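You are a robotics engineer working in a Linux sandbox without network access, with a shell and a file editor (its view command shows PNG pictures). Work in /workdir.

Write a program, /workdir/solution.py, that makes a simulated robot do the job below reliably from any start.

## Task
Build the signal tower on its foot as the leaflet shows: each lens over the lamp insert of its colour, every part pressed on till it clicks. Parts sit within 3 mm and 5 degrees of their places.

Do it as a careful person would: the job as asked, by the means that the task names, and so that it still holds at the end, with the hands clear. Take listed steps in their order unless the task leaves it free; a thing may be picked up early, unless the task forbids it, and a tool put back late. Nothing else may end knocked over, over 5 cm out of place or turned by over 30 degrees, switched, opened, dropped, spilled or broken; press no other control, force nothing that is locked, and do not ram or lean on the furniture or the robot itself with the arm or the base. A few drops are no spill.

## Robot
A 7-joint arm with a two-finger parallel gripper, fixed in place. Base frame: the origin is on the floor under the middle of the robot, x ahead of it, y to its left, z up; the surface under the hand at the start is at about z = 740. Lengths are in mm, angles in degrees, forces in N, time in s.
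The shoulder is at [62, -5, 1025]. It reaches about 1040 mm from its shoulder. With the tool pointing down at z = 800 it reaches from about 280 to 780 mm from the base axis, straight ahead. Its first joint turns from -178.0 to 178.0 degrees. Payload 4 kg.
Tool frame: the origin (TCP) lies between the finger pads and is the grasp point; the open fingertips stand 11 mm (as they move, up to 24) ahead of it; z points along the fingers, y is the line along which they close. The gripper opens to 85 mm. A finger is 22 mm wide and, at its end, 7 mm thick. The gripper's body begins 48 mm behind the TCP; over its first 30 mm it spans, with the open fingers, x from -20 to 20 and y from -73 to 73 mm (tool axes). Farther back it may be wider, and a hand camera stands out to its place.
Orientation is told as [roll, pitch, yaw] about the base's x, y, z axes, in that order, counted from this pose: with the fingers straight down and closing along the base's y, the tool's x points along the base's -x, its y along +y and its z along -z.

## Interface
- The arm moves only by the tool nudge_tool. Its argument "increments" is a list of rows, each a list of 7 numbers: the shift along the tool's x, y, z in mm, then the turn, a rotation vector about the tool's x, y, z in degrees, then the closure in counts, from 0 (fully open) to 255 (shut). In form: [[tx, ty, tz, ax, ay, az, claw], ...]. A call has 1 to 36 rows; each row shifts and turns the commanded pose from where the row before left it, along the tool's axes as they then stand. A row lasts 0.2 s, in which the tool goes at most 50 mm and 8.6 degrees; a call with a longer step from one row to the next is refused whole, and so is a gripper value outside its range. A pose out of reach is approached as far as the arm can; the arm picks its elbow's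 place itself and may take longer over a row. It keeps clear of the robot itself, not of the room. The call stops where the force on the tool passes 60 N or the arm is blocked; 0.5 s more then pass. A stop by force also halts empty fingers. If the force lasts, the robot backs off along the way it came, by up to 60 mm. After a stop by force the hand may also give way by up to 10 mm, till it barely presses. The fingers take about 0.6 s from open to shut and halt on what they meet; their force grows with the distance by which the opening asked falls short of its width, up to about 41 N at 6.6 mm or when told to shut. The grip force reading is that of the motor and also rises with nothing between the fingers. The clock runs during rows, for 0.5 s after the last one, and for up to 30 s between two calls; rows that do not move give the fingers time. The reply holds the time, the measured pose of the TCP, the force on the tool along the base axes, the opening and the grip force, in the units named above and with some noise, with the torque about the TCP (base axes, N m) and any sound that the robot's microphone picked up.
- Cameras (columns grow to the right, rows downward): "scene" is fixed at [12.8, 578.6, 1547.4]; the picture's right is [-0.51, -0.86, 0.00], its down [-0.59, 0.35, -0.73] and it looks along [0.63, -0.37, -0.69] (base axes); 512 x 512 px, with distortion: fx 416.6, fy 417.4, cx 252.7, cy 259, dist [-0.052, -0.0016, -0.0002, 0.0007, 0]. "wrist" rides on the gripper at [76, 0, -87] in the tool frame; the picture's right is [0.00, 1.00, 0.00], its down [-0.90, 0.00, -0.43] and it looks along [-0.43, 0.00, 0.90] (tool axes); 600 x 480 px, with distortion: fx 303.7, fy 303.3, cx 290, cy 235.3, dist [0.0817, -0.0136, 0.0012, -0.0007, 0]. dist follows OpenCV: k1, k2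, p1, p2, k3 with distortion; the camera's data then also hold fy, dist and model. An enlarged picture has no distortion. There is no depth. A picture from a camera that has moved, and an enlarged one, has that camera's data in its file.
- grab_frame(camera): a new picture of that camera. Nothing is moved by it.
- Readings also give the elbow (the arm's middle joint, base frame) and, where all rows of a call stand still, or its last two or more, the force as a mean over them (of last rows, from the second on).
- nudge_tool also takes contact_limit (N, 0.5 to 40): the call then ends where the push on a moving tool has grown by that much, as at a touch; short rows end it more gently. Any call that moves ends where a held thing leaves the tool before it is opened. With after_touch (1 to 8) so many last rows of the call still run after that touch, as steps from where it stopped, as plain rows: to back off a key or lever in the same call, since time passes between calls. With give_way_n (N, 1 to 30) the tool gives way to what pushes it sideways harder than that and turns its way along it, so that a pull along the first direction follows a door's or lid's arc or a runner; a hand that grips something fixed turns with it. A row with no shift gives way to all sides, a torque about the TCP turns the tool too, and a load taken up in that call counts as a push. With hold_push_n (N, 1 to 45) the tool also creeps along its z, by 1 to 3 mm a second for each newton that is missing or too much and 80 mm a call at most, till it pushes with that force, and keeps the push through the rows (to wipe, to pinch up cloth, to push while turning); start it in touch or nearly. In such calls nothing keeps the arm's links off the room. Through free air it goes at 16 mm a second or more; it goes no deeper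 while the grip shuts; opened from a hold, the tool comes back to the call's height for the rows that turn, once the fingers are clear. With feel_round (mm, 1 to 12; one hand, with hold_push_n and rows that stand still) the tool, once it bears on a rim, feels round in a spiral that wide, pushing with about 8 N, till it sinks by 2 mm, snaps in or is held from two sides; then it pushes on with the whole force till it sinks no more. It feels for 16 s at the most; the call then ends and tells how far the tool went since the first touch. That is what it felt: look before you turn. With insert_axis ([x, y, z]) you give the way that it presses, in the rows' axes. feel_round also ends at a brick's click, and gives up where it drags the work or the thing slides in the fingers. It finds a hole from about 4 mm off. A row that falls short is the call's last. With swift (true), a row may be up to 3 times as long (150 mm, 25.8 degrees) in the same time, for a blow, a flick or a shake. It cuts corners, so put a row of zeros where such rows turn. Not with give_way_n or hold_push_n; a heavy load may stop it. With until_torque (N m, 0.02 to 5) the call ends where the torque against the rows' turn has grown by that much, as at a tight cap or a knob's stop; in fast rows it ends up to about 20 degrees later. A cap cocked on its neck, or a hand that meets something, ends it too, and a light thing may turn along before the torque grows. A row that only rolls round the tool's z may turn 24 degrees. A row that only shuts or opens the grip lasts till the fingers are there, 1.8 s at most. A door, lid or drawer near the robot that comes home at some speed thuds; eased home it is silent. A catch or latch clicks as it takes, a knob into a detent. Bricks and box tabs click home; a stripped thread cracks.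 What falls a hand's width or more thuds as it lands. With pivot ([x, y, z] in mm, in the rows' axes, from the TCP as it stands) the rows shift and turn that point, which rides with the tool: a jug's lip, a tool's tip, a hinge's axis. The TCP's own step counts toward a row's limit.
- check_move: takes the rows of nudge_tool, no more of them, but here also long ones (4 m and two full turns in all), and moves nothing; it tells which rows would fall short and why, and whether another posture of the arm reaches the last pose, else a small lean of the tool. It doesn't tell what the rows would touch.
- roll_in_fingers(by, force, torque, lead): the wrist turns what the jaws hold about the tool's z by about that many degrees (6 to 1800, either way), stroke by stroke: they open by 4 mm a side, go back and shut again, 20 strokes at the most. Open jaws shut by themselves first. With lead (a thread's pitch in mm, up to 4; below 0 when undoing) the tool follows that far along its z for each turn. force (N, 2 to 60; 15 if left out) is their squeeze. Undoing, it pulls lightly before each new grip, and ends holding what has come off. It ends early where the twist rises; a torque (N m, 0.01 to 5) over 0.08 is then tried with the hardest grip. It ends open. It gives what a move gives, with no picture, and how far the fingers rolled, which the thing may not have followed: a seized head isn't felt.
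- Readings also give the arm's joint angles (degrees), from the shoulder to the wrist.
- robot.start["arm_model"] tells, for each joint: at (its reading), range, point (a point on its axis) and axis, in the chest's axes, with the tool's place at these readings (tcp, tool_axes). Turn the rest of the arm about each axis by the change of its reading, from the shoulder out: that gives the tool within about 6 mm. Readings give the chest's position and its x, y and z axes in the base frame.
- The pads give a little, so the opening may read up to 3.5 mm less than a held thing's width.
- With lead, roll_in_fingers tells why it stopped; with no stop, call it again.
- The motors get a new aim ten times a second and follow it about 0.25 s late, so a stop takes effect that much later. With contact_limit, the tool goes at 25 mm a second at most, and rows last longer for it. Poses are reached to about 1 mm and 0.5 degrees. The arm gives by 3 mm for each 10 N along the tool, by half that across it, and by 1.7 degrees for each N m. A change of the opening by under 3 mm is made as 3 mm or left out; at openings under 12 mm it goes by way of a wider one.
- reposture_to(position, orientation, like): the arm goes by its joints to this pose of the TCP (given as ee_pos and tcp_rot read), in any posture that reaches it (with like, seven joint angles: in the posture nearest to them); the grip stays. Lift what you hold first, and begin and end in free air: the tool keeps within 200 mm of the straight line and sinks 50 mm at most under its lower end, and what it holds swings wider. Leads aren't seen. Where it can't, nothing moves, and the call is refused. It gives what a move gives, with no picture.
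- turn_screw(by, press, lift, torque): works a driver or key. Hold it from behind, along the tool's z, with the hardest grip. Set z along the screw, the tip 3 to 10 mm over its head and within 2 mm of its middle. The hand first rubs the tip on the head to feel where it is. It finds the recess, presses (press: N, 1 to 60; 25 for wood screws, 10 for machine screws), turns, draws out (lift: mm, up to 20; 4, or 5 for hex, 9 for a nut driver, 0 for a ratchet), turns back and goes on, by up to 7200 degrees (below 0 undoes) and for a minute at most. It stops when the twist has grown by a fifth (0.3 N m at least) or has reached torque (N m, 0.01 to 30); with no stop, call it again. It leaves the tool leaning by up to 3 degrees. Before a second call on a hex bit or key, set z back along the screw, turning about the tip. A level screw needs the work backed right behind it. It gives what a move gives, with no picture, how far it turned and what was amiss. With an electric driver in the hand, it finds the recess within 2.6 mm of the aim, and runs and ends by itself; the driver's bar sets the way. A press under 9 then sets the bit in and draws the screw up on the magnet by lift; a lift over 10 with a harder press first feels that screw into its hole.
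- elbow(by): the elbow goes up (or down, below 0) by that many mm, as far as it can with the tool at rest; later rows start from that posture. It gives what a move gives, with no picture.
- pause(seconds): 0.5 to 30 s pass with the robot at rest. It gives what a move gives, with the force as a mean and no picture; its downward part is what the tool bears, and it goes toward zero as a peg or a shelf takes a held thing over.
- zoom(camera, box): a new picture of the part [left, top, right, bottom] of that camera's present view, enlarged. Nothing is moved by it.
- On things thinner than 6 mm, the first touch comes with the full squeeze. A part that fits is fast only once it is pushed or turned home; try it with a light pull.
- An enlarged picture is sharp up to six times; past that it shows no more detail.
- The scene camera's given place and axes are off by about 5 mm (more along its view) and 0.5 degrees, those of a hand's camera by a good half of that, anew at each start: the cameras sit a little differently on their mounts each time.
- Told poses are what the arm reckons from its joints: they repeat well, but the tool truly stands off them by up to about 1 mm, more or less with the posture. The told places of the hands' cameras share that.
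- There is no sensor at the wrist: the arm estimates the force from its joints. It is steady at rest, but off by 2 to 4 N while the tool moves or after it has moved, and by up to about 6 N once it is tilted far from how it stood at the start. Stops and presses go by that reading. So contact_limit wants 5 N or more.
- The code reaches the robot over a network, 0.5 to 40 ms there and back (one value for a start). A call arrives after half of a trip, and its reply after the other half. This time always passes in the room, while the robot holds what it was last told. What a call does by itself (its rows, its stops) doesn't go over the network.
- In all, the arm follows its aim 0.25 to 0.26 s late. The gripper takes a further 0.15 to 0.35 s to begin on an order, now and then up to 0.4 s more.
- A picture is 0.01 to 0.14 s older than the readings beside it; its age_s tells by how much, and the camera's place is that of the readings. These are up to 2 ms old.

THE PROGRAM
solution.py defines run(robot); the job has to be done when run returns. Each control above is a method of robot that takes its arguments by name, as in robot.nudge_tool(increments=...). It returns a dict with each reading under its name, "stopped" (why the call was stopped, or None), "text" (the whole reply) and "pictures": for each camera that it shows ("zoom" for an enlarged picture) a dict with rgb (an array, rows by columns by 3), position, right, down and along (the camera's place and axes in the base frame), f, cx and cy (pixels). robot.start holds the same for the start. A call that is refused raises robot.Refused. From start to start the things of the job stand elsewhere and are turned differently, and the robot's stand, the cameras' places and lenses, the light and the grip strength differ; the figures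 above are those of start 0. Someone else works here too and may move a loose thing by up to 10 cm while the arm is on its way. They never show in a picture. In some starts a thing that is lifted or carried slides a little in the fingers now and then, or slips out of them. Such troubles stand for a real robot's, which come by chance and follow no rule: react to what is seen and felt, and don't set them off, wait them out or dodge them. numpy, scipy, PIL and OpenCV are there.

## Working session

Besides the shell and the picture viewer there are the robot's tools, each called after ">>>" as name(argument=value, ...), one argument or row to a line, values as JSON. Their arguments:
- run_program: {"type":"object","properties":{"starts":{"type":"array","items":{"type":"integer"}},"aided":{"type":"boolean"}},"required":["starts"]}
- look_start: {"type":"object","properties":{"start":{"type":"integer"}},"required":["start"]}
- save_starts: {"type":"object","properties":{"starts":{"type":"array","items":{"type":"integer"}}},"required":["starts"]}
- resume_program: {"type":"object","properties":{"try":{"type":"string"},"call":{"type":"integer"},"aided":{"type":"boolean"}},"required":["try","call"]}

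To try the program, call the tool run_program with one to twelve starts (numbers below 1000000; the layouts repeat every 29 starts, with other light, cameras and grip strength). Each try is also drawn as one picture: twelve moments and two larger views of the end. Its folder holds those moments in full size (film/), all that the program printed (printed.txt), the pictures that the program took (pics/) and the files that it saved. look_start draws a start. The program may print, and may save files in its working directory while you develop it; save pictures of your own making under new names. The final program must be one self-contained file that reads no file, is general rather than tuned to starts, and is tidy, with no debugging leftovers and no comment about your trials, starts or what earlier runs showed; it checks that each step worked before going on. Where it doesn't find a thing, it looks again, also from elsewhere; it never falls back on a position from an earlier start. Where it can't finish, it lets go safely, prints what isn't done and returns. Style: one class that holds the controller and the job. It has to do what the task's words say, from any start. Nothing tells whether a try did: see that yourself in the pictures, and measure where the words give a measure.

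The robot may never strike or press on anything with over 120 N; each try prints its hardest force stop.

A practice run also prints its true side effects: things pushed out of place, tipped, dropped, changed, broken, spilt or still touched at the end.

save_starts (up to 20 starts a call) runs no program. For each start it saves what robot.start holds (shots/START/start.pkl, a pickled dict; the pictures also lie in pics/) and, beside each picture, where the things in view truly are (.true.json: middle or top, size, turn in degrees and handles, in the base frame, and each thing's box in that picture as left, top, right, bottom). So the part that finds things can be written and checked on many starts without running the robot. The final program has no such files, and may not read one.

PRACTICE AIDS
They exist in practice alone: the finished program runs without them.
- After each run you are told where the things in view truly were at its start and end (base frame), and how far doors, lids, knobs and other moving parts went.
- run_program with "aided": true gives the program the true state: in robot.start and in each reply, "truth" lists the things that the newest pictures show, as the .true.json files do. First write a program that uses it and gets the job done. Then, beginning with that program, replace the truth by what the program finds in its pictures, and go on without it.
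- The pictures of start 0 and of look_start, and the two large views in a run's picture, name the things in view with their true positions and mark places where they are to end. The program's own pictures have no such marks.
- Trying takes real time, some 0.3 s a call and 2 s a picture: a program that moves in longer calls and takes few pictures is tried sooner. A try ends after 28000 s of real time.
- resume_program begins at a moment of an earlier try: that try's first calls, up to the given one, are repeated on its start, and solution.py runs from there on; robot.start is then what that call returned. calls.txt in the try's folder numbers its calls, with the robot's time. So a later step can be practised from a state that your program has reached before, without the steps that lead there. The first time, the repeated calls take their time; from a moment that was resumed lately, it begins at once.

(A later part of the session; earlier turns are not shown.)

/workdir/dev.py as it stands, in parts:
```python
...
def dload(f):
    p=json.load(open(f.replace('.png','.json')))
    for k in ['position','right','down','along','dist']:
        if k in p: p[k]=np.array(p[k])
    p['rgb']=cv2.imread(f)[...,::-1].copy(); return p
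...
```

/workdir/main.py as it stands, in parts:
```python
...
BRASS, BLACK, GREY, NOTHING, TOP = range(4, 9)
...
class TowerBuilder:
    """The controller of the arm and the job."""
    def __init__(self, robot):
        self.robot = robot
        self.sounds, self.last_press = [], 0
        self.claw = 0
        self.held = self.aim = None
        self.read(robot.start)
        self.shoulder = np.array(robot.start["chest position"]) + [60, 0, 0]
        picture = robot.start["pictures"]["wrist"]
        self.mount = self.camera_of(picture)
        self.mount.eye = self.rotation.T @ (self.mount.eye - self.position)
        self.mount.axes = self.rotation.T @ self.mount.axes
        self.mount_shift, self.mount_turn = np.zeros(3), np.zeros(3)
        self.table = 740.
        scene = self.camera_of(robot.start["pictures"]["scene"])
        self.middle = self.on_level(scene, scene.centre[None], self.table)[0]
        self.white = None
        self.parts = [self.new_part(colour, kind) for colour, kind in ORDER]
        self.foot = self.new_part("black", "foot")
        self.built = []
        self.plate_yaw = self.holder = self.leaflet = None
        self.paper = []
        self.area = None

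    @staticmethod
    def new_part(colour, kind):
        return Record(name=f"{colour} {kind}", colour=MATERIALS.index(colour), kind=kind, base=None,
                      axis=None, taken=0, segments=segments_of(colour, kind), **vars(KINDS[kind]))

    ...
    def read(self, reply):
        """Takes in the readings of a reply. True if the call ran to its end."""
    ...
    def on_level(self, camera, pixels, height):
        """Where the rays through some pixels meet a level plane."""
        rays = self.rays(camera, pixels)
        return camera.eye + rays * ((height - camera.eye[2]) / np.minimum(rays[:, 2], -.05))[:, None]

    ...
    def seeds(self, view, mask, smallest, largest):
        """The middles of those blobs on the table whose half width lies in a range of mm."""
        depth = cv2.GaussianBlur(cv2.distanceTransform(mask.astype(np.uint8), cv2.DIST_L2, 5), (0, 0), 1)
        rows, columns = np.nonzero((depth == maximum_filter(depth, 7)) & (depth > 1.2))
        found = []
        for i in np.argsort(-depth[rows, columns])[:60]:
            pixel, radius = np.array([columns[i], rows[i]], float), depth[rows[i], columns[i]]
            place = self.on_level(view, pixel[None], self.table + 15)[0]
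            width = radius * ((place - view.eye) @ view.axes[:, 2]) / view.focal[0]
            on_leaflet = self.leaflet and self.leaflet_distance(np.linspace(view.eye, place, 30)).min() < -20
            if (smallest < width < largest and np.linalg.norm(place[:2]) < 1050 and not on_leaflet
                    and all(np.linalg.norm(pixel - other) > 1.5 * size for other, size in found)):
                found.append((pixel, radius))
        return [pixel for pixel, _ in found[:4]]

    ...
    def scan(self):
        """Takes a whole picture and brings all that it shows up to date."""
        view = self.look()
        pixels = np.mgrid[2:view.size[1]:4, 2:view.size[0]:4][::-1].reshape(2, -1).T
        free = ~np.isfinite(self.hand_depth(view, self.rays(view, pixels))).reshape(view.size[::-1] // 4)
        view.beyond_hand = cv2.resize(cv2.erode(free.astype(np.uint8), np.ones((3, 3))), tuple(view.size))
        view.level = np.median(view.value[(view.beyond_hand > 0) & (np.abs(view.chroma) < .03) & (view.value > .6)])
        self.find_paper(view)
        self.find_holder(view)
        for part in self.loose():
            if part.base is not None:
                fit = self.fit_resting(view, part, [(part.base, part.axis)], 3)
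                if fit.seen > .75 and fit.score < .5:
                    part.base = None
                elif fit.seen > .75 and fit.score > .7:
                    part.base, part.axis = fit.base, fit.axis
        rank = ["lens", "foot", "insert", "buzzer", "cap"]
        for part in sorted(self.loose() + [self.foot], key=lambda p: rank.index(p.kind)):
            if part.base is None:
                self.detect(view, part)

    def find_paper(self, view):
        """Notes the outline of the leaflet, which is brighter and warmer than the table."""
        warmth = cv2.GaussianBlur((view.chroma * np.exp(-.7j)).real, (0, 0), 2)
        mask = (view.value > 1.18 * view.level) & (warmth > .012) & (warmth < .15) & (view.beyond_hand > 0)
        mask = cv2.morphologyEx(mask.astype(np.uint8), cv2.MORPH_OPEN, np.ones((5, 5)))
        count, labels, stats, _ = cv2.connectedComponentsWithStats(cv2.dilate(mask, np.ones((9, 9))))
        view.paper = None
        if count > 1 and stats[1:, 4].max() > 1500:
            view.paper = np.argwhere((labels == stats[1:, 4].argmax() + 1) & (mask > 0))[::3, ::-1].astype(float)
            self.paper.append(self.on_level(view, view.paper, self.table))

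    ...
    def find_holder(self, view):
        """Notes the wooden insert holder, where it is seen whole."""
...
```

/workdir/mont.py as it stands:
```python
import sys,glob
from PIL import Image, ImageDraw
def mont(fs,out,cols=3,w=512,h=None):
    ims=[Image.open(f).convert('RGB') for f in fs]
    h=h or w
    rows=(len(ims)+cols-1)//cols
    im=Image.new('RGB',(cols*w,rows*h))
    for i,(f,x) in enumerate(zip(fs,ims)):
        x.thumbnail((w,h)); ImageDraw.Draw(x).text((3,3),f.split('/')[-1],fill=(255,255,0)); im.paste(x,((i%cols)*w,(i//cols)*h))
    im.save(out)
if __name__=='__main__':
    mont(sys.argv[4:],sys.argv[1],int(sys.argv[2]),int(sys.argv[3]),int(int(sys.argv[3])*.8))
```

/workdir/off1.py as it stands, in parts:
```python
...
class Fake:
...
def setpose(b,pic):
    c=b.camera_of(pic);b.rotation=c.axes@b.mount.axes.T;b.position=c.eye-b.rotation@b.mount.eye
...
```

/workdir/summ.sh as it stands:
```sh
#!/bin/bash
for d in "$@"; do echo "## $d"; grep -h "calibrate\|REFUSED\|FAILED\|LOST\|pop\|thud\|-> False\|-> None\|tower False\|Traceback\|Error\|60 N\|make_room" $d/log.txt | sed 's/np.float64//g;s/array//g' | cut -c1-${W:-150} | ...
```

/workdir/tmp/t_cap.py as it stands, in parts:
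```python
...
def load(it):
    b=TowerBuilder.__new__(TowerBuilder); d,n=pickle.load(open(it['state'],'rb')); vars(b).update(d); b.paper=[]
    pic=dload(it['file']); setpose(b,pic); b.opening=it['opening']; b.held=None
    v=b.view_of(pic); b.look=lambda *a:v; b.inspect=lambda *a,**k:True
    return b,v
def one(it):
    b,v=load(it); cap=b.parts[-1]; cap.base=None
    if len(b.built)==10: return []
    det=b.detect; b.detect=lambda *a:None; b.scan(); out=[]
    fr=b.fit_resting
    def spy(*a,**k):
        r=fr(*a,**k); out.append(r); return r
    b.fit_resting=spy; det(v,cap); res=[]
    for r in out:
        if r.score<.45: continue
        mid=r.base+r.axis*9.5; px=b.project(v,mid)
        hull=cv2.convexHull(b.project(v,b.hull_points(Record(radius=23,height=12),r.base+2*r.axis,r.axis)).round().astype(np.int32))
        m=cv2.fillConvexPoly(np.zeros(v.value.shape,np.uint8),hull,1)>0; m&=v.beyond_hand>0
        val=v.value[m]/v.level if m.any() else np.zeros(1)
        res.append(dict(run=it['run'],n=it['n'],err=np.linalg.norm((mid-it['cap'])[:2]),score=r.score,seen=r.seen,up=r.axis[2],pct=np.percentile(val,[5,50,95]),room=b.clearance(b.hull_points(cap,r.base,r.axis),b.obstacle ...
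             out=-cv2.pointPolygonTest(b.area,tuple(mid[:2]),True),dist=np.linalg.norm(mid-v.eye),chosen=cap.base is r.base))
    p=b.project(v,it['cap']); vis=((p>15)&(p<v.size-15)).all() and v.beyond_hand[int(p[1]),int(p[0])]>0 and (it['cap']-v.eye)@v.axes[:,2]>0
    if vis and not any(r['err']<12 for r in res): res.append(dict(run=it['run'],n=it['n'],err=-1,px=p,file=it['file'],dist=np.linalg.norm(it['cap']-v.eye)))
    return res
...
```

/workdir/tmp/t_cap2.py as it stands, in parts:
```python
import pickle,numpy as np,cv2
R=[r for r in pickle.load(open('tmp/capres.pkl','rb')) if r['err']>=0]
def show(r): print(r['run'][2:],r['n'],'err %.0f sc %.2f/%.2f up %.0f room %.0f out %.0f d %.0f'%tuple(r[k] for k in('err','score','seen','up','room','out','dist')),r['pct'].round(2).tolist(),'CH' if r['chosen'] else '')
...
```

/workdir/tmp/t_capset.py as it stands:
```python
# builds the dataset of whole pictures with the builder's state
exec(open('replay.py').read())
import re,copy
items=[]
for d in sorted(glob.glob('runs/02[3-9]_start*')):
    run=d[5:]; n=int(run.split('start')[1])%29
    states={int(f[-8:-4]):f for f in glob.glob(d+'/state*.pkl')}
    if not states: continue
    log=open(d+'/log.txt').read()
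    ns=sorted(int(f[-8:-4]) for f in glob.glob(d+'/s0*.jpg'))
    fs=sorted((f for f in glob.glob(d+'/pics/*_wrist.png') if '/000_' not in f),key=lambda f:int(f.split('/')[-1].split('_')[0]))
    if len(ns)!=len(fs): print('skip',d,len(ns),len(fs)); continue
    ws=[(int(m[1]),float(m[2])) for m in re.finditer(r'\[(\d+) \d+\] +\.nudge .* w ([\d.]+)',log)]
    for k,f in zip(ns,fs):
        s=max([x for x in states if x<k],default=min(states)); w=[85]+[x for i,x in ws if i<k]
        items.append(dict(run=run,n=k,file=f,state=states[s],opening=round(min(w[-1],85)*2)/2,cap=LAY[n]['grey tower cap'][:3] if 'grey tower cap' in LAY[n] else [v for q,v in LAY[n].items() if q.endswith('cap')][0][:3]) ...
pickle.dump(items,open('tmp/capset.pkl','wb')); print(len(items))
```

>>> run_program(
  starts=[3,4,10,11,12,14,15,16],
  aided=true,
)

```text
start 3: the program ran to its end; ended at 567 s after 396 calls; force stops 0; side effects: none; picture: runs/026_start3/film.png
truly, at the start (base frame, mm): blue lamp insert middle [678.0, 95.0, 750.0], turned -84.0 degrees; blue tower lens middle [763.0, 102.0, 765.0], turned -87.0 degrees; green lamp insert middle [568.0, -48.0, 750.0], turned 78.0 degrees; green tower lens middle [691.0, -96.0, 765.0], turned -51.0 degrees; orange lamp insert middle [644.0, -389.0, 750.0], turned -104.0 degrees; orange tower lens middle [465.0, 291.0, 765.0], turned 136.0 degrees; red lamp insert middle [663.0, -196.0, 750.0], turned 35.0 degrees; red tower lens middle [440.0, 132.0, 765.0], turned 31.0 degrees; black tower buzzer middle [606.0, 180.0, 758.0], turned -6.0 degrees; grey tower cap middle [795.0, -124.0, 749.0], turned -168.0 degrees
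truly, at the end (base frame, mm): blue tower lens middle [590.0, 50.0, 811.0], turned -105.0 degrees; green tower lens middle [590.0, 50.0, 854.0], turned -37.0 degrees; orange tower lens middle [590.0, 50.0, 897.0], turned 82.0 degrees; red tower lens middle [590.0, 50.0, 941.0], turned 15.0 degrees; black tower buzzer middle [590.0, 50.0, 977.0], turned -13.0 degrees; grey tower cap middle [590.0, 50.0, 998.0], turned -154.0 degrees; insert holder middle [560.0, -190.0, 748.0], turned -90.0 degrees
The tower is built; every part has clicked home.
time 566.5 calls 389 cpu 67

start 4: the program ran to its end; ended at 576 s after 373 calls; force stops 0; side effects: none; picture: runs/026_start4/film.png
truly, at the start (base frame, mm): blue lamp insert middle [532.0, -222.0, 750.0], turned 162.0 degrees; blue tower lens middle [751.0, 349.0, 765.0], turned 80.0 degrees; green lamp insert middle [688.0, 117.0, 750.0], turned 161.0 degrees; green tower lens middle [530.0, 337.0, 765.0], turned -129.0 degrees; orange lamp insert middle [689.0, -119.0, 750.0], turned 142.0 degrees; orange tower lens middle [612.0, 504.0, 765.0], turned 10.0 degrees; red lamp insert middle [748.0, 77.0, 750.0], turned 82.0 degrees; red tower lens middle [637.0, 370.0, 765.0], turned -157.0 degrees; black tower buzzer middle [636.0, 233.0, 758.0], turned 74.0 degrees; grey tower cap middle [363.0, -1.0, 749.0], turned -92.0 degrees; insert holder middle [560.0, -90.0, 748.0], turned -90.0 degrees
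truly, at the end (base frame, mm): blue tower lens middle [590.0, 150.0, 811.0], turned 63.0 degrees; green tower lens middle [590.0, 150.0, 854.0], turned -154.0 degrees; orange tower lens middle [590.0, 150.0, 898.0], turned -22.0 degrees; red tower lens middle [590.0, 150.0, 941.0], turned -171.0 degrees; black tower buzzer middle [590.0, 150.0, 977.0], turned 44.0 degrees; grey tower cap middle [590.0, 150.0, 999.0], turned -34.0 degrees; insert holder middle [560.0, -90.0, 748.0], turned -90.0 degrees
The tower is built; every part has clicked home.
time 576.2 calls 372 cpu 68

start 10: the program ran to its end; ended at 539 s after 382 calls; force stops 0; side effects: none; picture: runs/026_start10/film.png
truly, at the start (base frame, mm): blue lamp insert middle [496.0, -71.0, 750.0], turned -38.0 degrees; blue tower lens middle [446.0, 285.0, 765.0], turned 2.0 degrees; green lamp insert middle [603.0, -131.0, 750.0], turned -132.0 degrees; green tower lens middle [489.0, 463.0, 765.0], turned 103.0 degrees; orange lamp insert middle [657.0, 64.0, 750.0], turned -5.0 degrees; orange tower lens middle [668.0, 488.0, 765.0], turned 155.0 degrees; red lamp insert middle [710.0, -82.0, 750.0], turned -32.0 degrees; red tower lens middle [552.0, 564.0, 765.0], turned 142.0 degrees; black tower buzzer middle [718.0, 165.0, 758.0], turned 94.0 degrees; grey tower cap middle [334.0, 155.0, 749.0], turned -149.0 degrees; insert holder middle [560.0, 10.0, 748.0], turned -90.0 degrees
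truly, at the end (base frame, mm): blue tower lens middle [590.0, 250.0, 811.0], turned 3.0 degrees; green tower lens middle [590.0, 250.0, 854.0], turned 87.0 degrees; orange tower lens middle [590.0, 250.0, 898.0], turned 140.0 degrees; red tower lens middle [590.0, 250.0, 941.0], turned 129.0 degrees; black tower buzzer middle [590.0, 250.0, 977.0], turned 108.0 degrees; grey tower cap middle [590.0, 250.0, 999.0], turned -75.0 degrees; insert holder middle [560.0, 10.0, 748.0], turned -90.0 degrees
The tower is built; every part has clicked home.
time 538.8 calls 376 cpu 57

start 11: the program ran to its end; ended at 1239 s after 753 calls; force stops 0; side effects: none; picture: runs/026_start11/film.png
truly, at the start (base frame, mm): blue lamp insert middle [487.0, -96.0, 750.0], turned 112.0 degrees; blue tower lens middle [726.0, -256.0, 765.0], turned -169.0 degrees; green lamp insert middle [477.0, -200.0, 750.0], turned -108.0 degrees; green tower lens middle [646.0, -42.0, 765.0], turned 125.0 degrees; orange lamp insert middle [544.0, -325.0, 750.0], turned -107.0 degrees; orange tower lens middle [850.0, -73.0, 765.0], turned 61.0 degrees; red lamp insert middle [654.0, -100.0, 750.0], turned -91.0 degrees; red tower lens middle [695.0, 76.0, 765.0], turned -19.0 degrees; black tower buzzer middle [270.0, -450.0, 758.0], turned 9.0 degrees; grey tower cap middle [622.0, -370.0, 749.0], turned 146.0 degrees
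truly, at the end (base frame, mm): blue tower lens middle [629.0, -205.0, 811.0], turned -167.0 degrees; green tower lens middle [629.0, -205.0, 854.0], turned 124.0 degrees; orange tower lens middle [629.0, -205.0, 898.0], turned 57.0 degrees; red tower lens middle [629.0, -205.0, 941.0], turned -33.0 degrees; black tower buzzer middle [270.0, -450.0, 758.0], turned 9.0 degrees; grey tower cap middle [622.0, -370.0, 749.0], turned 146.0 degrees; insert holder middle [438.0, -354.0, 748.0], turned -135.0 degrees
Stopped: the tries are used up. Not mounted: black buzzer, grey cap.
time 1239.2 calls 749 cpu 180

start 12: the program ran to its end; ended at 600 s after 403 calls; force stops 0; side effects: none; picture: runs/026_start12/film.png
truly, at the start (base frame, mm): blue lamp insert middle [490.0, -112.0, 750.0], turned -140.0 degrees; blue tower lens middle [677.0, 353.0, 765.0], turned 67.0 degrees; green lamp insert middle [790.0, 29.0, 750.0], turned -179.0 degrees; green tower lens middle [809.0, 274.0, 765.0], turned -95.0 degrees; orange lamp insert middle [679.0, -334.0, 750.0], turned -75.0 degrees; orange tower lens middle [549.0, 185.0, 765.0], turned 162.0 degrees; red lamp insert middle [688.0, -107.0, 750.0], turned -156.0 degrees; red tower lens middle [556.0, 49.0, 765.0], turned -88.0 degrees; black tower buzzer middle [773.0, -43.0, 758.0], turned -130.0 degrees; grey tower cap middle [905.0, -238.0, 749.0], turned 68.0 degrees
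truly, at the end (base frame, mm): blue tower lens middle [640.0, 0.0, 811.0], turned 38.0 degrees; green tower lens middle [640.0, 0.0, 854.0], turned -109.0 degrees; orange tower lens middle [640.0, 0.0, 897.0], turned 146.0 degrees; red tower lens middle [640.0, 0.0, 940.0], turned -119.0 degrees; black tower buzzer middle [640.0, 0.0, 977.0], turned -130.0 degrees; grey tower cap middle [640.0, 0.0, 998.0], turned 113.0 degrees
The tower is built; every part has clicked home.
time 599.7 calls 395 cpu 62

start 14: the program ran to its end; ended at 657 s after 431 calls; force stops 0; side effects: none; picture: runs/026_start14/film.png
truly, at the start (base frame, mm): blue lamp insert middle [502.0, -265.0, 750.0], turned -123.0 degrees; blue tower lens middle [944.0, -211.0, 765.0], turned 67.0 degrees; green lamp insert middle [588.0, -356.0, 750.0], turned -101.0 degrees; green tower lens middle [662.0, -113.0, 765.0], turned -110.0 degrees; orange lamp insert middle [440.0, -201.0, 750.0], turned -22.0 degrees; orange tower lens middle [784.0, -246.0, 765.0], turned 71.0 degrees; red lamp insert middle [481.0, -164.0, 750.0], turned 148.0 degrees; red tower lens middle [941.0, -74.0, 765.0], turned -167.0 degrees; black tower buzzer middle [342.0, -385.0, 758.0], turned -104.0 degrees; grey tower cap middle [664.0, -480.0, 749.0], turned 129.0 degrees
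truly, at the end (base frame, mm): blue tower lens middle [665.0, -240.0, 811.0], turned -4.0 degrees; green tower lens middle [665.0, -240.0, 854.0], turned -111.0 degrees; orange tower lens middle [665.0, -240.0, 898.0], turned 87.0 degrees; red tower lens middle [665.0, -240.0, 941.0], turned -151.0 degrees; black tower buzzer middle [665.0, -240.0, 977.0], turned -104.0 degrees; grey tower cap middle [665.0, -240.0, 999.0], turned 140.0 degrees; insert holder middle [474.0, -389.0, 748.0], turned -135.0 degrees
The tower is built; every part has clicked home.
time 657.2 calls 430 cpu 62

start 15: the program ran to its end; ended at 571 s after 381 calls; force stops 0; side effects: none; picture: runs/026_start15/film.png
truly, at the start (base frame, mm): blue lamp insert middle [756.0, -180.0, 750.0], turned -15.0 degrees; blue tower lens middle [773.0, 59.0, 765.0], turned -68.0 degrees; green lamp insert middle [733.0, 137.0, 750.0], turned 71.0 degrees; green tower lens middle [526.0, 252.0, 765.0], turned -167.0 degrees; orange lamp insert middle [541.0, -5.0, 750.0], turned 63.0 degrees; orange tower lens middle [733.0, 495.0, 765.0], turned 50.0 degrees; red lamp insert middle [726.0, 203.0, 750.0], turned -113.0 degrees; red tower lens middle [760.0, 391.0, 765.0], turned 16.0 degrees; black tower buzzer middle [373.0, -28.0, 758.0], turned -62.0 degrees; grey tower cap middle [512.0, -75.0, 749.0], turned 8.0 degrees; insert holder middle [610.0, -40.0, 748.0], turned -90.0 degrees
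truly, at the end (base frame, mm): blue tower lens middle [640.0, 200.0, 811.0], turned -55.0 degrees; green tower lens middle [640.0, 200.0, 854.0], turned 180.0 degrees; orange tower lens middle [640.0, 200.0, 897.0], turned 5.0 degrees; red tower lens middle [640.0, 200.0, 941.0], turned 1.0 degrees; black tower buzzer middle [640.0, 200.0, 977.0], turned -120.0 degrees; grey tower cap middle [640.0, 200.0, 998.0], turned 38.0 degrees; insert holder middle [610.0, -40.0, 748.0], turned -90.0 degrees
The tower is built; every part has clicked home.
time 571.4 calls 376 cpu 60

start 16: the program ran to its end; ended at 565 s after 379 calls; force stops 0; side effects: none; picture: runs/026_start16/film.png
truly, at the start (base frame, mm): blue lamp insert middle [497.0, 5.0, 750.0], turned -172.0 degrees; blue tower lens middle [573.0, 441.0, 765.0], turned -52.0 degrees; green lamp insert middle [484.0, 240.0, 750.0], turned 151.0 degrees; green tower lens middle [660.0, 551.0, 765.0], turned 59.0 degrees; orange lamp insert middle [707.0, 206.0, 750.0], turned 168.0 degrees; orange tower lens middle [700.0, 355.0, 765.0], turned 160.0 degrees; red lamp insert middle [655.0, -23.0, 750.0], turned -142.0 degrees; red tower lens middle [484.0, 373.0, 765.0], turned -96.0 degrees; black tower buzzer middle [734.0, -34.0, 758.0], turned -108.0 degrees; grey tower cap middle [689.0, 91.0, 749.0], turned -133.0 degrees
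truly, at the end (base frame, mm): blue tower lens middle [590.0, 250.0, 811.0], turned -61.0 degrees; green tower lens middle [590.0, 250.0, 854.0], turned 43.0 degrees; orange tower lens middle [590.0, 250.0, 897.0], turned 163.0 degrees; red tower lens middle [590.0, 250.0, 940.0], turned -110.0 degrees; black tower buzzer middle [590.0, 250.0, 977.0], turned -78.0 degrees; grey tower cap middle [590.0, 250.0, 999.0], turned -118.0 degrees; insert holder middle [560.0, 10.0, 748.0], turned -90.0 degrees
The tower is built; every part has clicked home.
time 565.5 calls 378 cpu 61
```

```bash
cd /workdir && N=30 W=130 ./summ.sh runs/026* | grep -v "REFUSED\|calibrate" | head -60; d=runs/026_start11; grep -A11 "prepare ->" $d/log.txt | tail -3; grep -n "buzzer" $d/log.txt | head -24 | cut -c1-170
```

```text
## runs/026_start10
## runs/026_start11
[184 283]   lower [ 422.2 -561.5  751. ] tower False tilt 0 q [-58.  57.  -1.  53.   1.  69.  94.]
[327 488]  pick -> False cpu1.7
[339 510]  pick -> False 
[351 530]  pick -> False 
[363 550]  pick -> False 
[375 571]  pick -> False 
[387 594]  pick -> False cpu1.5
[399 614]  pick -> False 
[411 637]  pick -> False 
[423 659]  pick -> False 
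[435 681]  pick -> False 
[447 701]  pick -> False 
[459 721]  pick -> False 
[471 742]  pick -> False 
[483 763]  pick -> False 
[495 783]  pick -> False 
[507 806]  pick -> False 
[519 828]  pick -> False 
[531 848]  pick -> False 
[543 869]  pick -> False 
[555 891]  pick -> False 
[567 912]  pick -> False 
[579 932]  pick -> False 
[591 955]  pick -> False 
[603 977]  pick -> False 
## runs/026_start12
[118 214]   lower [ 509.9 -114.2  750.5] tower False tilt 17 q [-14.  44.  -0.  85.   0.  68.   1.]
[382 577]      .nudge 5 at [ 637.7   -2.7 1017.4] err [-0.1 -0.3  0.8] F [-1.0, -2.0, -0.9] w 54.1 HEARD pop 
## runs/026_start14
[285 447]   travel -> FAILED [ 660.4 -243.  1006.7] [-38.  37.   0.  73. -41.  61. -94.] 
[305 479]   lower [ 463.8 -246.   767.7] tower False tilt 31 q [-30.  54.   0.  67.   1.  90.   3.]
[320 500]  pick -> False 
[392 605]  pick -> False 
## runs/026_start15
## runs/026_start16
[77 158]  pick -> False 
## runs/026_start3
[215 335]   travel -> FAILED [588.8  49.6 964.6] [ 5. 34.  0. 75.  0. 71. -5.] 
## runs/026_start4
[136 254]  pick -> False 
    black buzzer [ 319.8 -920.9  768. ] [ 1.  -0.1  0. ] 
    grey cap [ 621.6 -370.7  741. ] [0. 0. 1.] cpu14.1
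[34 81] clear_foot 
3:[3 9]  scan -> unknown: black buzzer cpu2.6
24:[29 70]  scan -> unknown: black buzzer cpu3.8
26:[32 76]  inspect -> black buzzer sc 0.63/1.00 [ 319.6 -923.2  766. ] [1.0, -0.06, 0.0] TERR [  68.2 -472.    10. ] 
40:    black buzzer [ 319.8 -920.9  768. ] [ 1.  -0.1  0. ] 
305:[323 479] advance ===== black buzzer
306:[323 479]  plan_grip -> black buzzer pos [ 338.8 -911.4  774.2] tilt 60 q [-65.  81.   0.  31.  65.  27. -78.] cost 359 open 53 lean 80.6 base [-0.  18.5 12.3] y -1 
307:[323 479]  pick black buzzer
310:[326 485]   scan -> unknown: black buzzer cpu1.6
313:[327 488] advance ===== black buzzer
315:[330 491]  scan -> unknown: black buzzer 
318:[332 497]   scan -> unknown: black buzzer 
320:[335 500]   inspect -> black buzzer sc 0.63/1.00 [ 319.7 -923.2  765.9] [1.0, -0.06, 0.0] TERR [  68.3 -472.    10. ] 
323:[335 500]  plan_grip -> black buzzer pos [ 338.9 -911.4  774.1] tilt 60 q [-65.  81.   0.  31.  65.  27. -78.] cost 359 open 53 lean 90.1 base [-0.  18.5 12.3] y -1 
324:[335 500]  pick black buzzer
327:[338 508]   scan -> unknown: black buzzer 
330:[339 510] advance ===== black buzzer
332:[342 512]  scan -> unknown: black buzzer 
335:[344 518]   scan -> unknown: black buzzer 
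337:[347 520]   inspect -> black buzzer sc 0.63/1.00 [ 319.9 -922.8  766.3] [1.0, -0.06, 0.0] TERR [  68.5 -470.5   10. ] 
340:[347 520]  plan_grip -> black buzzer pos [ 339.2 -909.9  774.1] tilt 60 q [-65.  80.   0.  31.  66.  26. -79.] cost 358 open 53 lean 89.6 base [-0.  18.5 12.3] y -1 
341:[347 520]  pick black buzzer
344:[350 528]   scan -> unknown: black buzzer 
347:[351 530] advance ===== black buzzer
350:[354 532]  scan -> unknown: black buzzer 
```

```bash
cd /workdir && sed -i "s/items.append(dict(run=run,/items.append(dict(buzzer=[v for q,v in LAY[n].items() if q.endswith('buzzer')][0][:3],run=run,/; s/02\[3-9\]_start/02[4-9]_start/; s/for k,f in zip(ns,fs):/for k,f in list(zip(ns,fs))[:22]:/" tmp/t_capset.py && python tmp/t_capset.py && sed "s/cap=b.parts\[-1\]/cap=b.parts[-2]/; s/len(b.built)==10/len(b.built)>=9/; s/it\['cap'\]/it['buzzer']/g; s/r.axis\*9.5/r.axis*18.5/; s/capres/buzres/; s/\[:25\]/[:12]/g" tmp/t_cap.py > tmp/t_bz.py && time python tmp/t_bz.py; d=runs/026_start11; python mont.py tmp/m1.png 3 500 $d/s0029.jpg $d/s0032.jpg $d/s0034.jpg
```

```text
351
TRUE 148
5_start1 38 err 1 sc 0.57/0.17 up 1 room 48 out -27 d 477 [0.18, 0.23, 0.51] 
4_start17 118 err 7 sc 0.61/0.22 up 0 room 44 out -0 d 266 [0.19, 0.22, 0.47] 
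4_start17 118 err 2 sc 0.61/0.15 up 1 room 45 out -1 d 278 [0.19, 0.23, 0.48] 
5_start1 38 err 6 sc 0.64/0.25 up -1 room 46 out -29 d 473 [0.43, 0.52, 0.57] 
5_start1 141 err 2 sc 0.65/0.55 up 1 room 47 out -27 d 221 [0.11, 0.2, 0.41] 
6_start3 38 err 6 sc 0.66/0.47 up 0 room 29 out -13 d 127 [0.22, 0.58, 0.61] 
5_start3 38 err 6 sc 0.66/0.48 up 0 room 29 out -13 d 126 [0.22, 0.56, 0.6] 
5_start8 37 err 2 sc 0.69/0.14 up 1 room 126 out 0 d 522 [0.24, 0.33, 0.57] 
5_start8 37 err 12 sc 0.73/0.28 up 0 room 110 out -6 d 509 [0.29, 0.4, 0.64] 
6_start12 330 err 2 sc 0.73/1.00 up 1 room 56 out -94 d 177 [0.14, 0.44, 0.55] CH
4_start17 57 err 2 sc 0.74/1.00 up 1 room 45 out -2 d 159 [0.25, 0.41, 0.46] CH
6_start12 262 err 3 sc 0.75/0.46 up -1 room 57 out -92 d 144 [0.32, 0.39, 0.44] 
FALSE 36
4_start5 29 err 727 sc 0.82/0.93 up 0 room 444 out 514 d 558 [0.06, 0.07, 0.12] 
6_start12 6 err 852 sc 0.79/0.75 up 0 room 406 out 466 d 597 [0.07, 0.08, 0.34] CH
6_start11 32 err 476 sc 0.78/1.00 up 0 room 454 out 15 d 679 [0.07, 0.08, 0.14] CH
4_start5 158 err 727 sc 0.76/0.96 up 0 room 447 out 515 d 558 [0.06, 0.08, 0.13] 
4_start5 158 err 727 sc 0.76/0.96 up 0 room 447 out 515 d 558 [0.06, 0.08, 0.13] 
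6_start11 5 err 476 sc 0.76/1.00 up 0 room 454 out 16 d 680 [0.07, 0.09, 0.14] CH
4_start5 4 err 727 sc 0.76/0.98 up 0 room 445 out 514 d 557 [0.06, 0.08, 0.11] 
6_start11 335 err 476 sc 0.76/1.00 up 0 room 454 out 15 d 680 [0.06, 0.09, 0.13] CH
5_start1 4 err 889 sc 0.72/1.00 up 0 room 400 out 438 d 662 [0.08, 0.16, 0.19] CH
5_start1 31 err 890 sc 0.72/1.00 up 0 room 401 out 438 d 663 [0.1, 0.17, 0.2] CH
6_start11 7 err 564 sc 0.71/0.68 up 0 room 178 out 201 d 454 [0.19, 0.51, 0.55] 
5_start4 32 err 823 sc 0.70/1.00 up 0 room 419 out 474 d 647 [0.07, 0.08, 0.3] CH
MISSED []
real	1m40.256s
user	3m13.848s
sys	0m1.263s
```

View /workdir/tmp/m1.png

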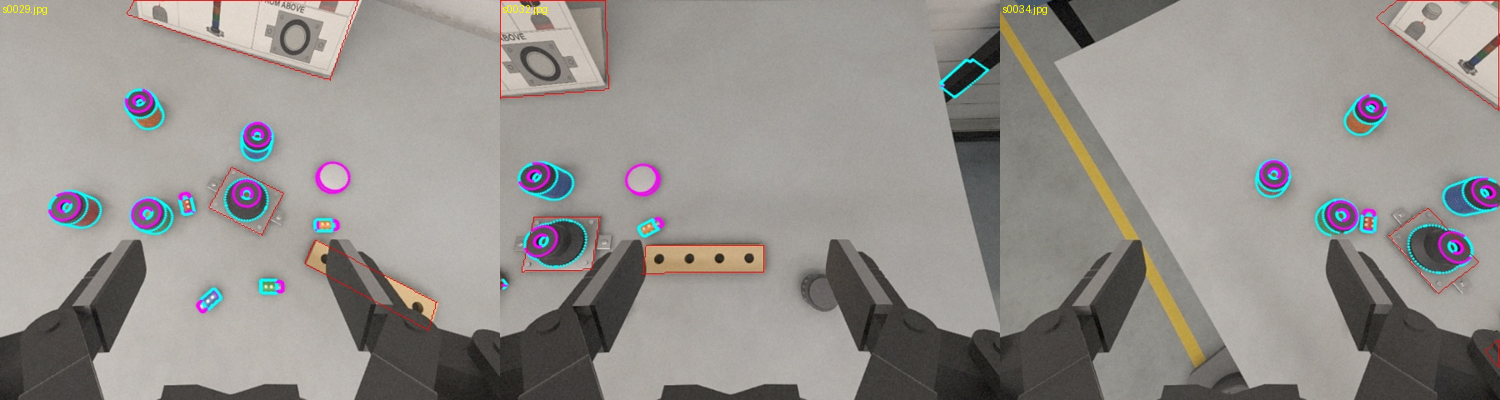

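```bash
cd /workdir && cat > tmp/t_a.py <<'EOF'
exec(open('replay.py').read())
out=[]
for n in range(29):
    b=TowerBuilder(Fake(n)); P=np.array([v[:2] for k,v in LAY[n].items() if 'holder' not in k]); out.append((n,b.middle[:2].round().tolist(),round(np.linalg.norm(P-b.middle[:2],axis=1).max()),round(np.linalg.norm(P,axis=1).min()),round(np.linalg.norm(P,axis=1).max())))
print([o[2] for o in out]); print(min(o[3] for o in out),max(o[4] for o in out)); M={o[0]:o[1] for o in out}
for f in('buzres','capres'):
  R=[r for r in pickle.load(open(f'tmp/{f}.pkl','rb')) if r['err']>=12 and r['score']>.6 and r['seen']>.7 and (f=='buzres' or r['room']>150)]
  print(f,[(r['run'][2:],r['n'],round(r['score'],2),round(r['up']),round(np.linalg.norm(r['mid'][:2]-M[int(r['run'].split('start')[1])%29]))) for r in R])
EOF
python tmp/t_a.py
```

```text
[482, 443, 384, 391, 448, 431, 406, 391, 399, 476, 415, 394, 410, 356, 407, 511, 383, 448, 415, 566, 455, 379, 330, 436, 234, 407, 493, 325, 316]
363 967
buzres [('4_start5', 4, np.float64(0.76), 0, 659), ('4_start5', 29, np.float64(0.67), 0, 642), ('4_start5', 29, np.float64(0.82), 0, 659), ('4_start5', 158, np.float64(0.67), 0, 642), ('4_start5', 158, np.float64(0.76), 0, 660), ('4_start5', 158, np.float64(0.76), 0, 660), ('5_start1', 4, np.float64(0.72), 0, 692), ('5_start1', 4, np.float64(0.62), 0, 593), ('5_start1', 31, np.float64(0.72), 0, 693), ('5_start1', 31, np.float64(0.63), 0, 592), ('5_start4', 32, np.float64(0.7), 0, 656), ('6_start11', 5, np.float64(0.76), 0, 782), ('6_start11', 32, np.float64(0.78), 0, 782), ('6_start11', 34, np.float64(0.67), 0, 311), ('6_start11', 335, np.float64(0.76), 0, 782), ('6_start12', 6, np.float64(0.79), 0, 740), ('6_start12', 39, np.float64(0.67), 0, 695), ('6_start14', 242, np.float64(0.66), 0, 520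)]
capres [('3_start13', 110, np.float64(0.74), 1, 702), ('3_start17', 6, np.float64(0.76), 0, 375), ('3_start17', 6, np.float64(0.78), 0, 324), ('3_start17', 29, np.float64(0.69), 0, 374), ('3_start17', 29, np.float64(0.74), 0, 324), ('3_start17', 31, np.float64(0.66), 0, 399), ('4_start17', 6, np.float64(0.66), 1, 376), ('4_start17', 32, np.float64(0.68), 1, 376), ('4_start17', 32, np.float64(0.65), 1, 340), ('4_start17', 34, np.float64(0.72), 0, 398), ('4_start17', 80, np.float64(0.68), 1, 601), ('4_start17', 342, np.float64(0.62), 0, 402), ('4_start23', 31, np.float64(0.64), 0, 742), ('5_start3', 183, np.float64(0.61), 0, 680), ('5_start4', 4, np.float64(0.68), 0, 638), ('5_start4', 348, np.float64(0.9), 0, 310), ('5_start4', 360, np.float64(0.76), 0, 675), ('5_start4', 360, np.float64(0.71), 0, 709), ('5_start7', 32, np.float64(0.6), 0, 790), ('5_start7', 32, np.float64(0.66), 0, 781), ('5_start7', 236, np.float64(0.68), 1, 516), ('5_start8', 301, np.float64(0.92), 0, 392), ('5_start9', 7, np.float64(0.64), 0, 657), ('5_start9', 33, np.float64(0.64), 0, 657)]
```

```bash
cd /workdir && python - <<'EOF'
s=open('main.py').read()
s=s.replace('''        self.paper = []
        self.area = None
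''','''        self.paper = []
        self.top = self.middle[None, None, :2].astype(np.float32)
        self.area = None
''')
s=s.replace('''axis=None, taken=0, segments''','''axis=None, taken=0, refuted=[], segments''')
s=s.replace('''            if (smallest < width < largest and np.linalg.norm(place[:2]) < 1050 and not on_leaflet
''','''            if (smallest < width < largest and cv2.pointPolygonTest(self.top, place[:2], True) > -10 and not on_leaflet
''')
s=s.replace('''        self.find_paper(view)
        self.find_holder(view)
''','''        self.find_top(view)
        self.find_paper(view)
        self.find_holder(view)
''')
s=s.replace('''    def find_paper(self, view):''','''    def find_top(self, view):
        """Extends the known table top by the largest smooth, grey patch of a picture."""
        relief = cv2.morphologyEx(cv2.GaussianBlur(view.channels[BLACK], (0, 0), 1.5), cv2.MORPH_GRADIENT, np.ones((3, 3)))
        mask = (relief < .03) & (np.abs(view.chroma) < .06) & (view.value > .6 * view.level) & (view.beyond_hand > 0)
        mask = cv2.erode(mask.astype(np.uint8), np.ones((3, 3)))
        patch = max(cv2.findContours(mask, cv2.RETR_EXTERNAL, cv2.CHAIN_APPROX_NONE)[0], key=cv2.contourArea)
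        points = self.on_level(view, patch[:, 0].astype(float), self.table)
        self.top = cv2.convexHull(np.vstack([self.top, points[:, None, :2].astype(np.float32)]))

    def find_paper(self, view):''')
open('main.py','w').write(s)
EOF
cat > tmp/t_top.py <<'EOF'
exec(open('replay.py').read())
ims=[]
for d in sorted(glob.glob('runs/02[456]_start*'))+['runs/023_start0']:
    n=int(d.split('start')[1]); r=Fake(n); b=TowerBuilder(r); b.detect=lambda *a:None
    fs=sorted((f for f in glob.glob(d+'/pics/*_wrist.png') if '/000_' not in f),key=lambda f:int(f.split('/')[-1].split('_')[0]))
    im=np.full((220,260,3),255,np.uint8); P=lambda p:(np.stack([130-np.array(p)[...,1]/10,150-np.array(p)[...,0]/10],-1)).astype(np.int32)
    for i,f in enumerate(fs):
        r.pic=dload(f); setpose(b,r.pic); b.scan()
        if i in(2,len(fs)-1): cv2.polylines(im,[P(b.top)],True,(255,0,0) if i==2 else (0,160,0))
    for v in LAY[n].values(): cv2.circle(im,P(v).tolist(),2,(0,0,0),-1)
    for q in pickle.load(open('tmp/buzres.pkl','rb'))+pickle.load(open('tmp/capres.pkl','rb')):
        if q['run']==d[5:] and q['err']>12 and q['score']>.6 and q['room']>100: cv2.circle(im,P(q['mid']).tolist(),2,(0,0,255),-1)
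    cv2.putText(im,d[5:],(3,210),0,.45,(0,0,0)); ims.append(im)
while len(ims)%7: ims.append(ims[0]*0)
cv2.imwrite('tmp/m1.png',np.vstack([np.hstack(ims[i:i+7]) for i in range(0,len(ims),7)]))
EOF
time python tmp/t_top.py
```

```text
real	1m13.251s
user	1m13.146s
sys	0m0.695s
```

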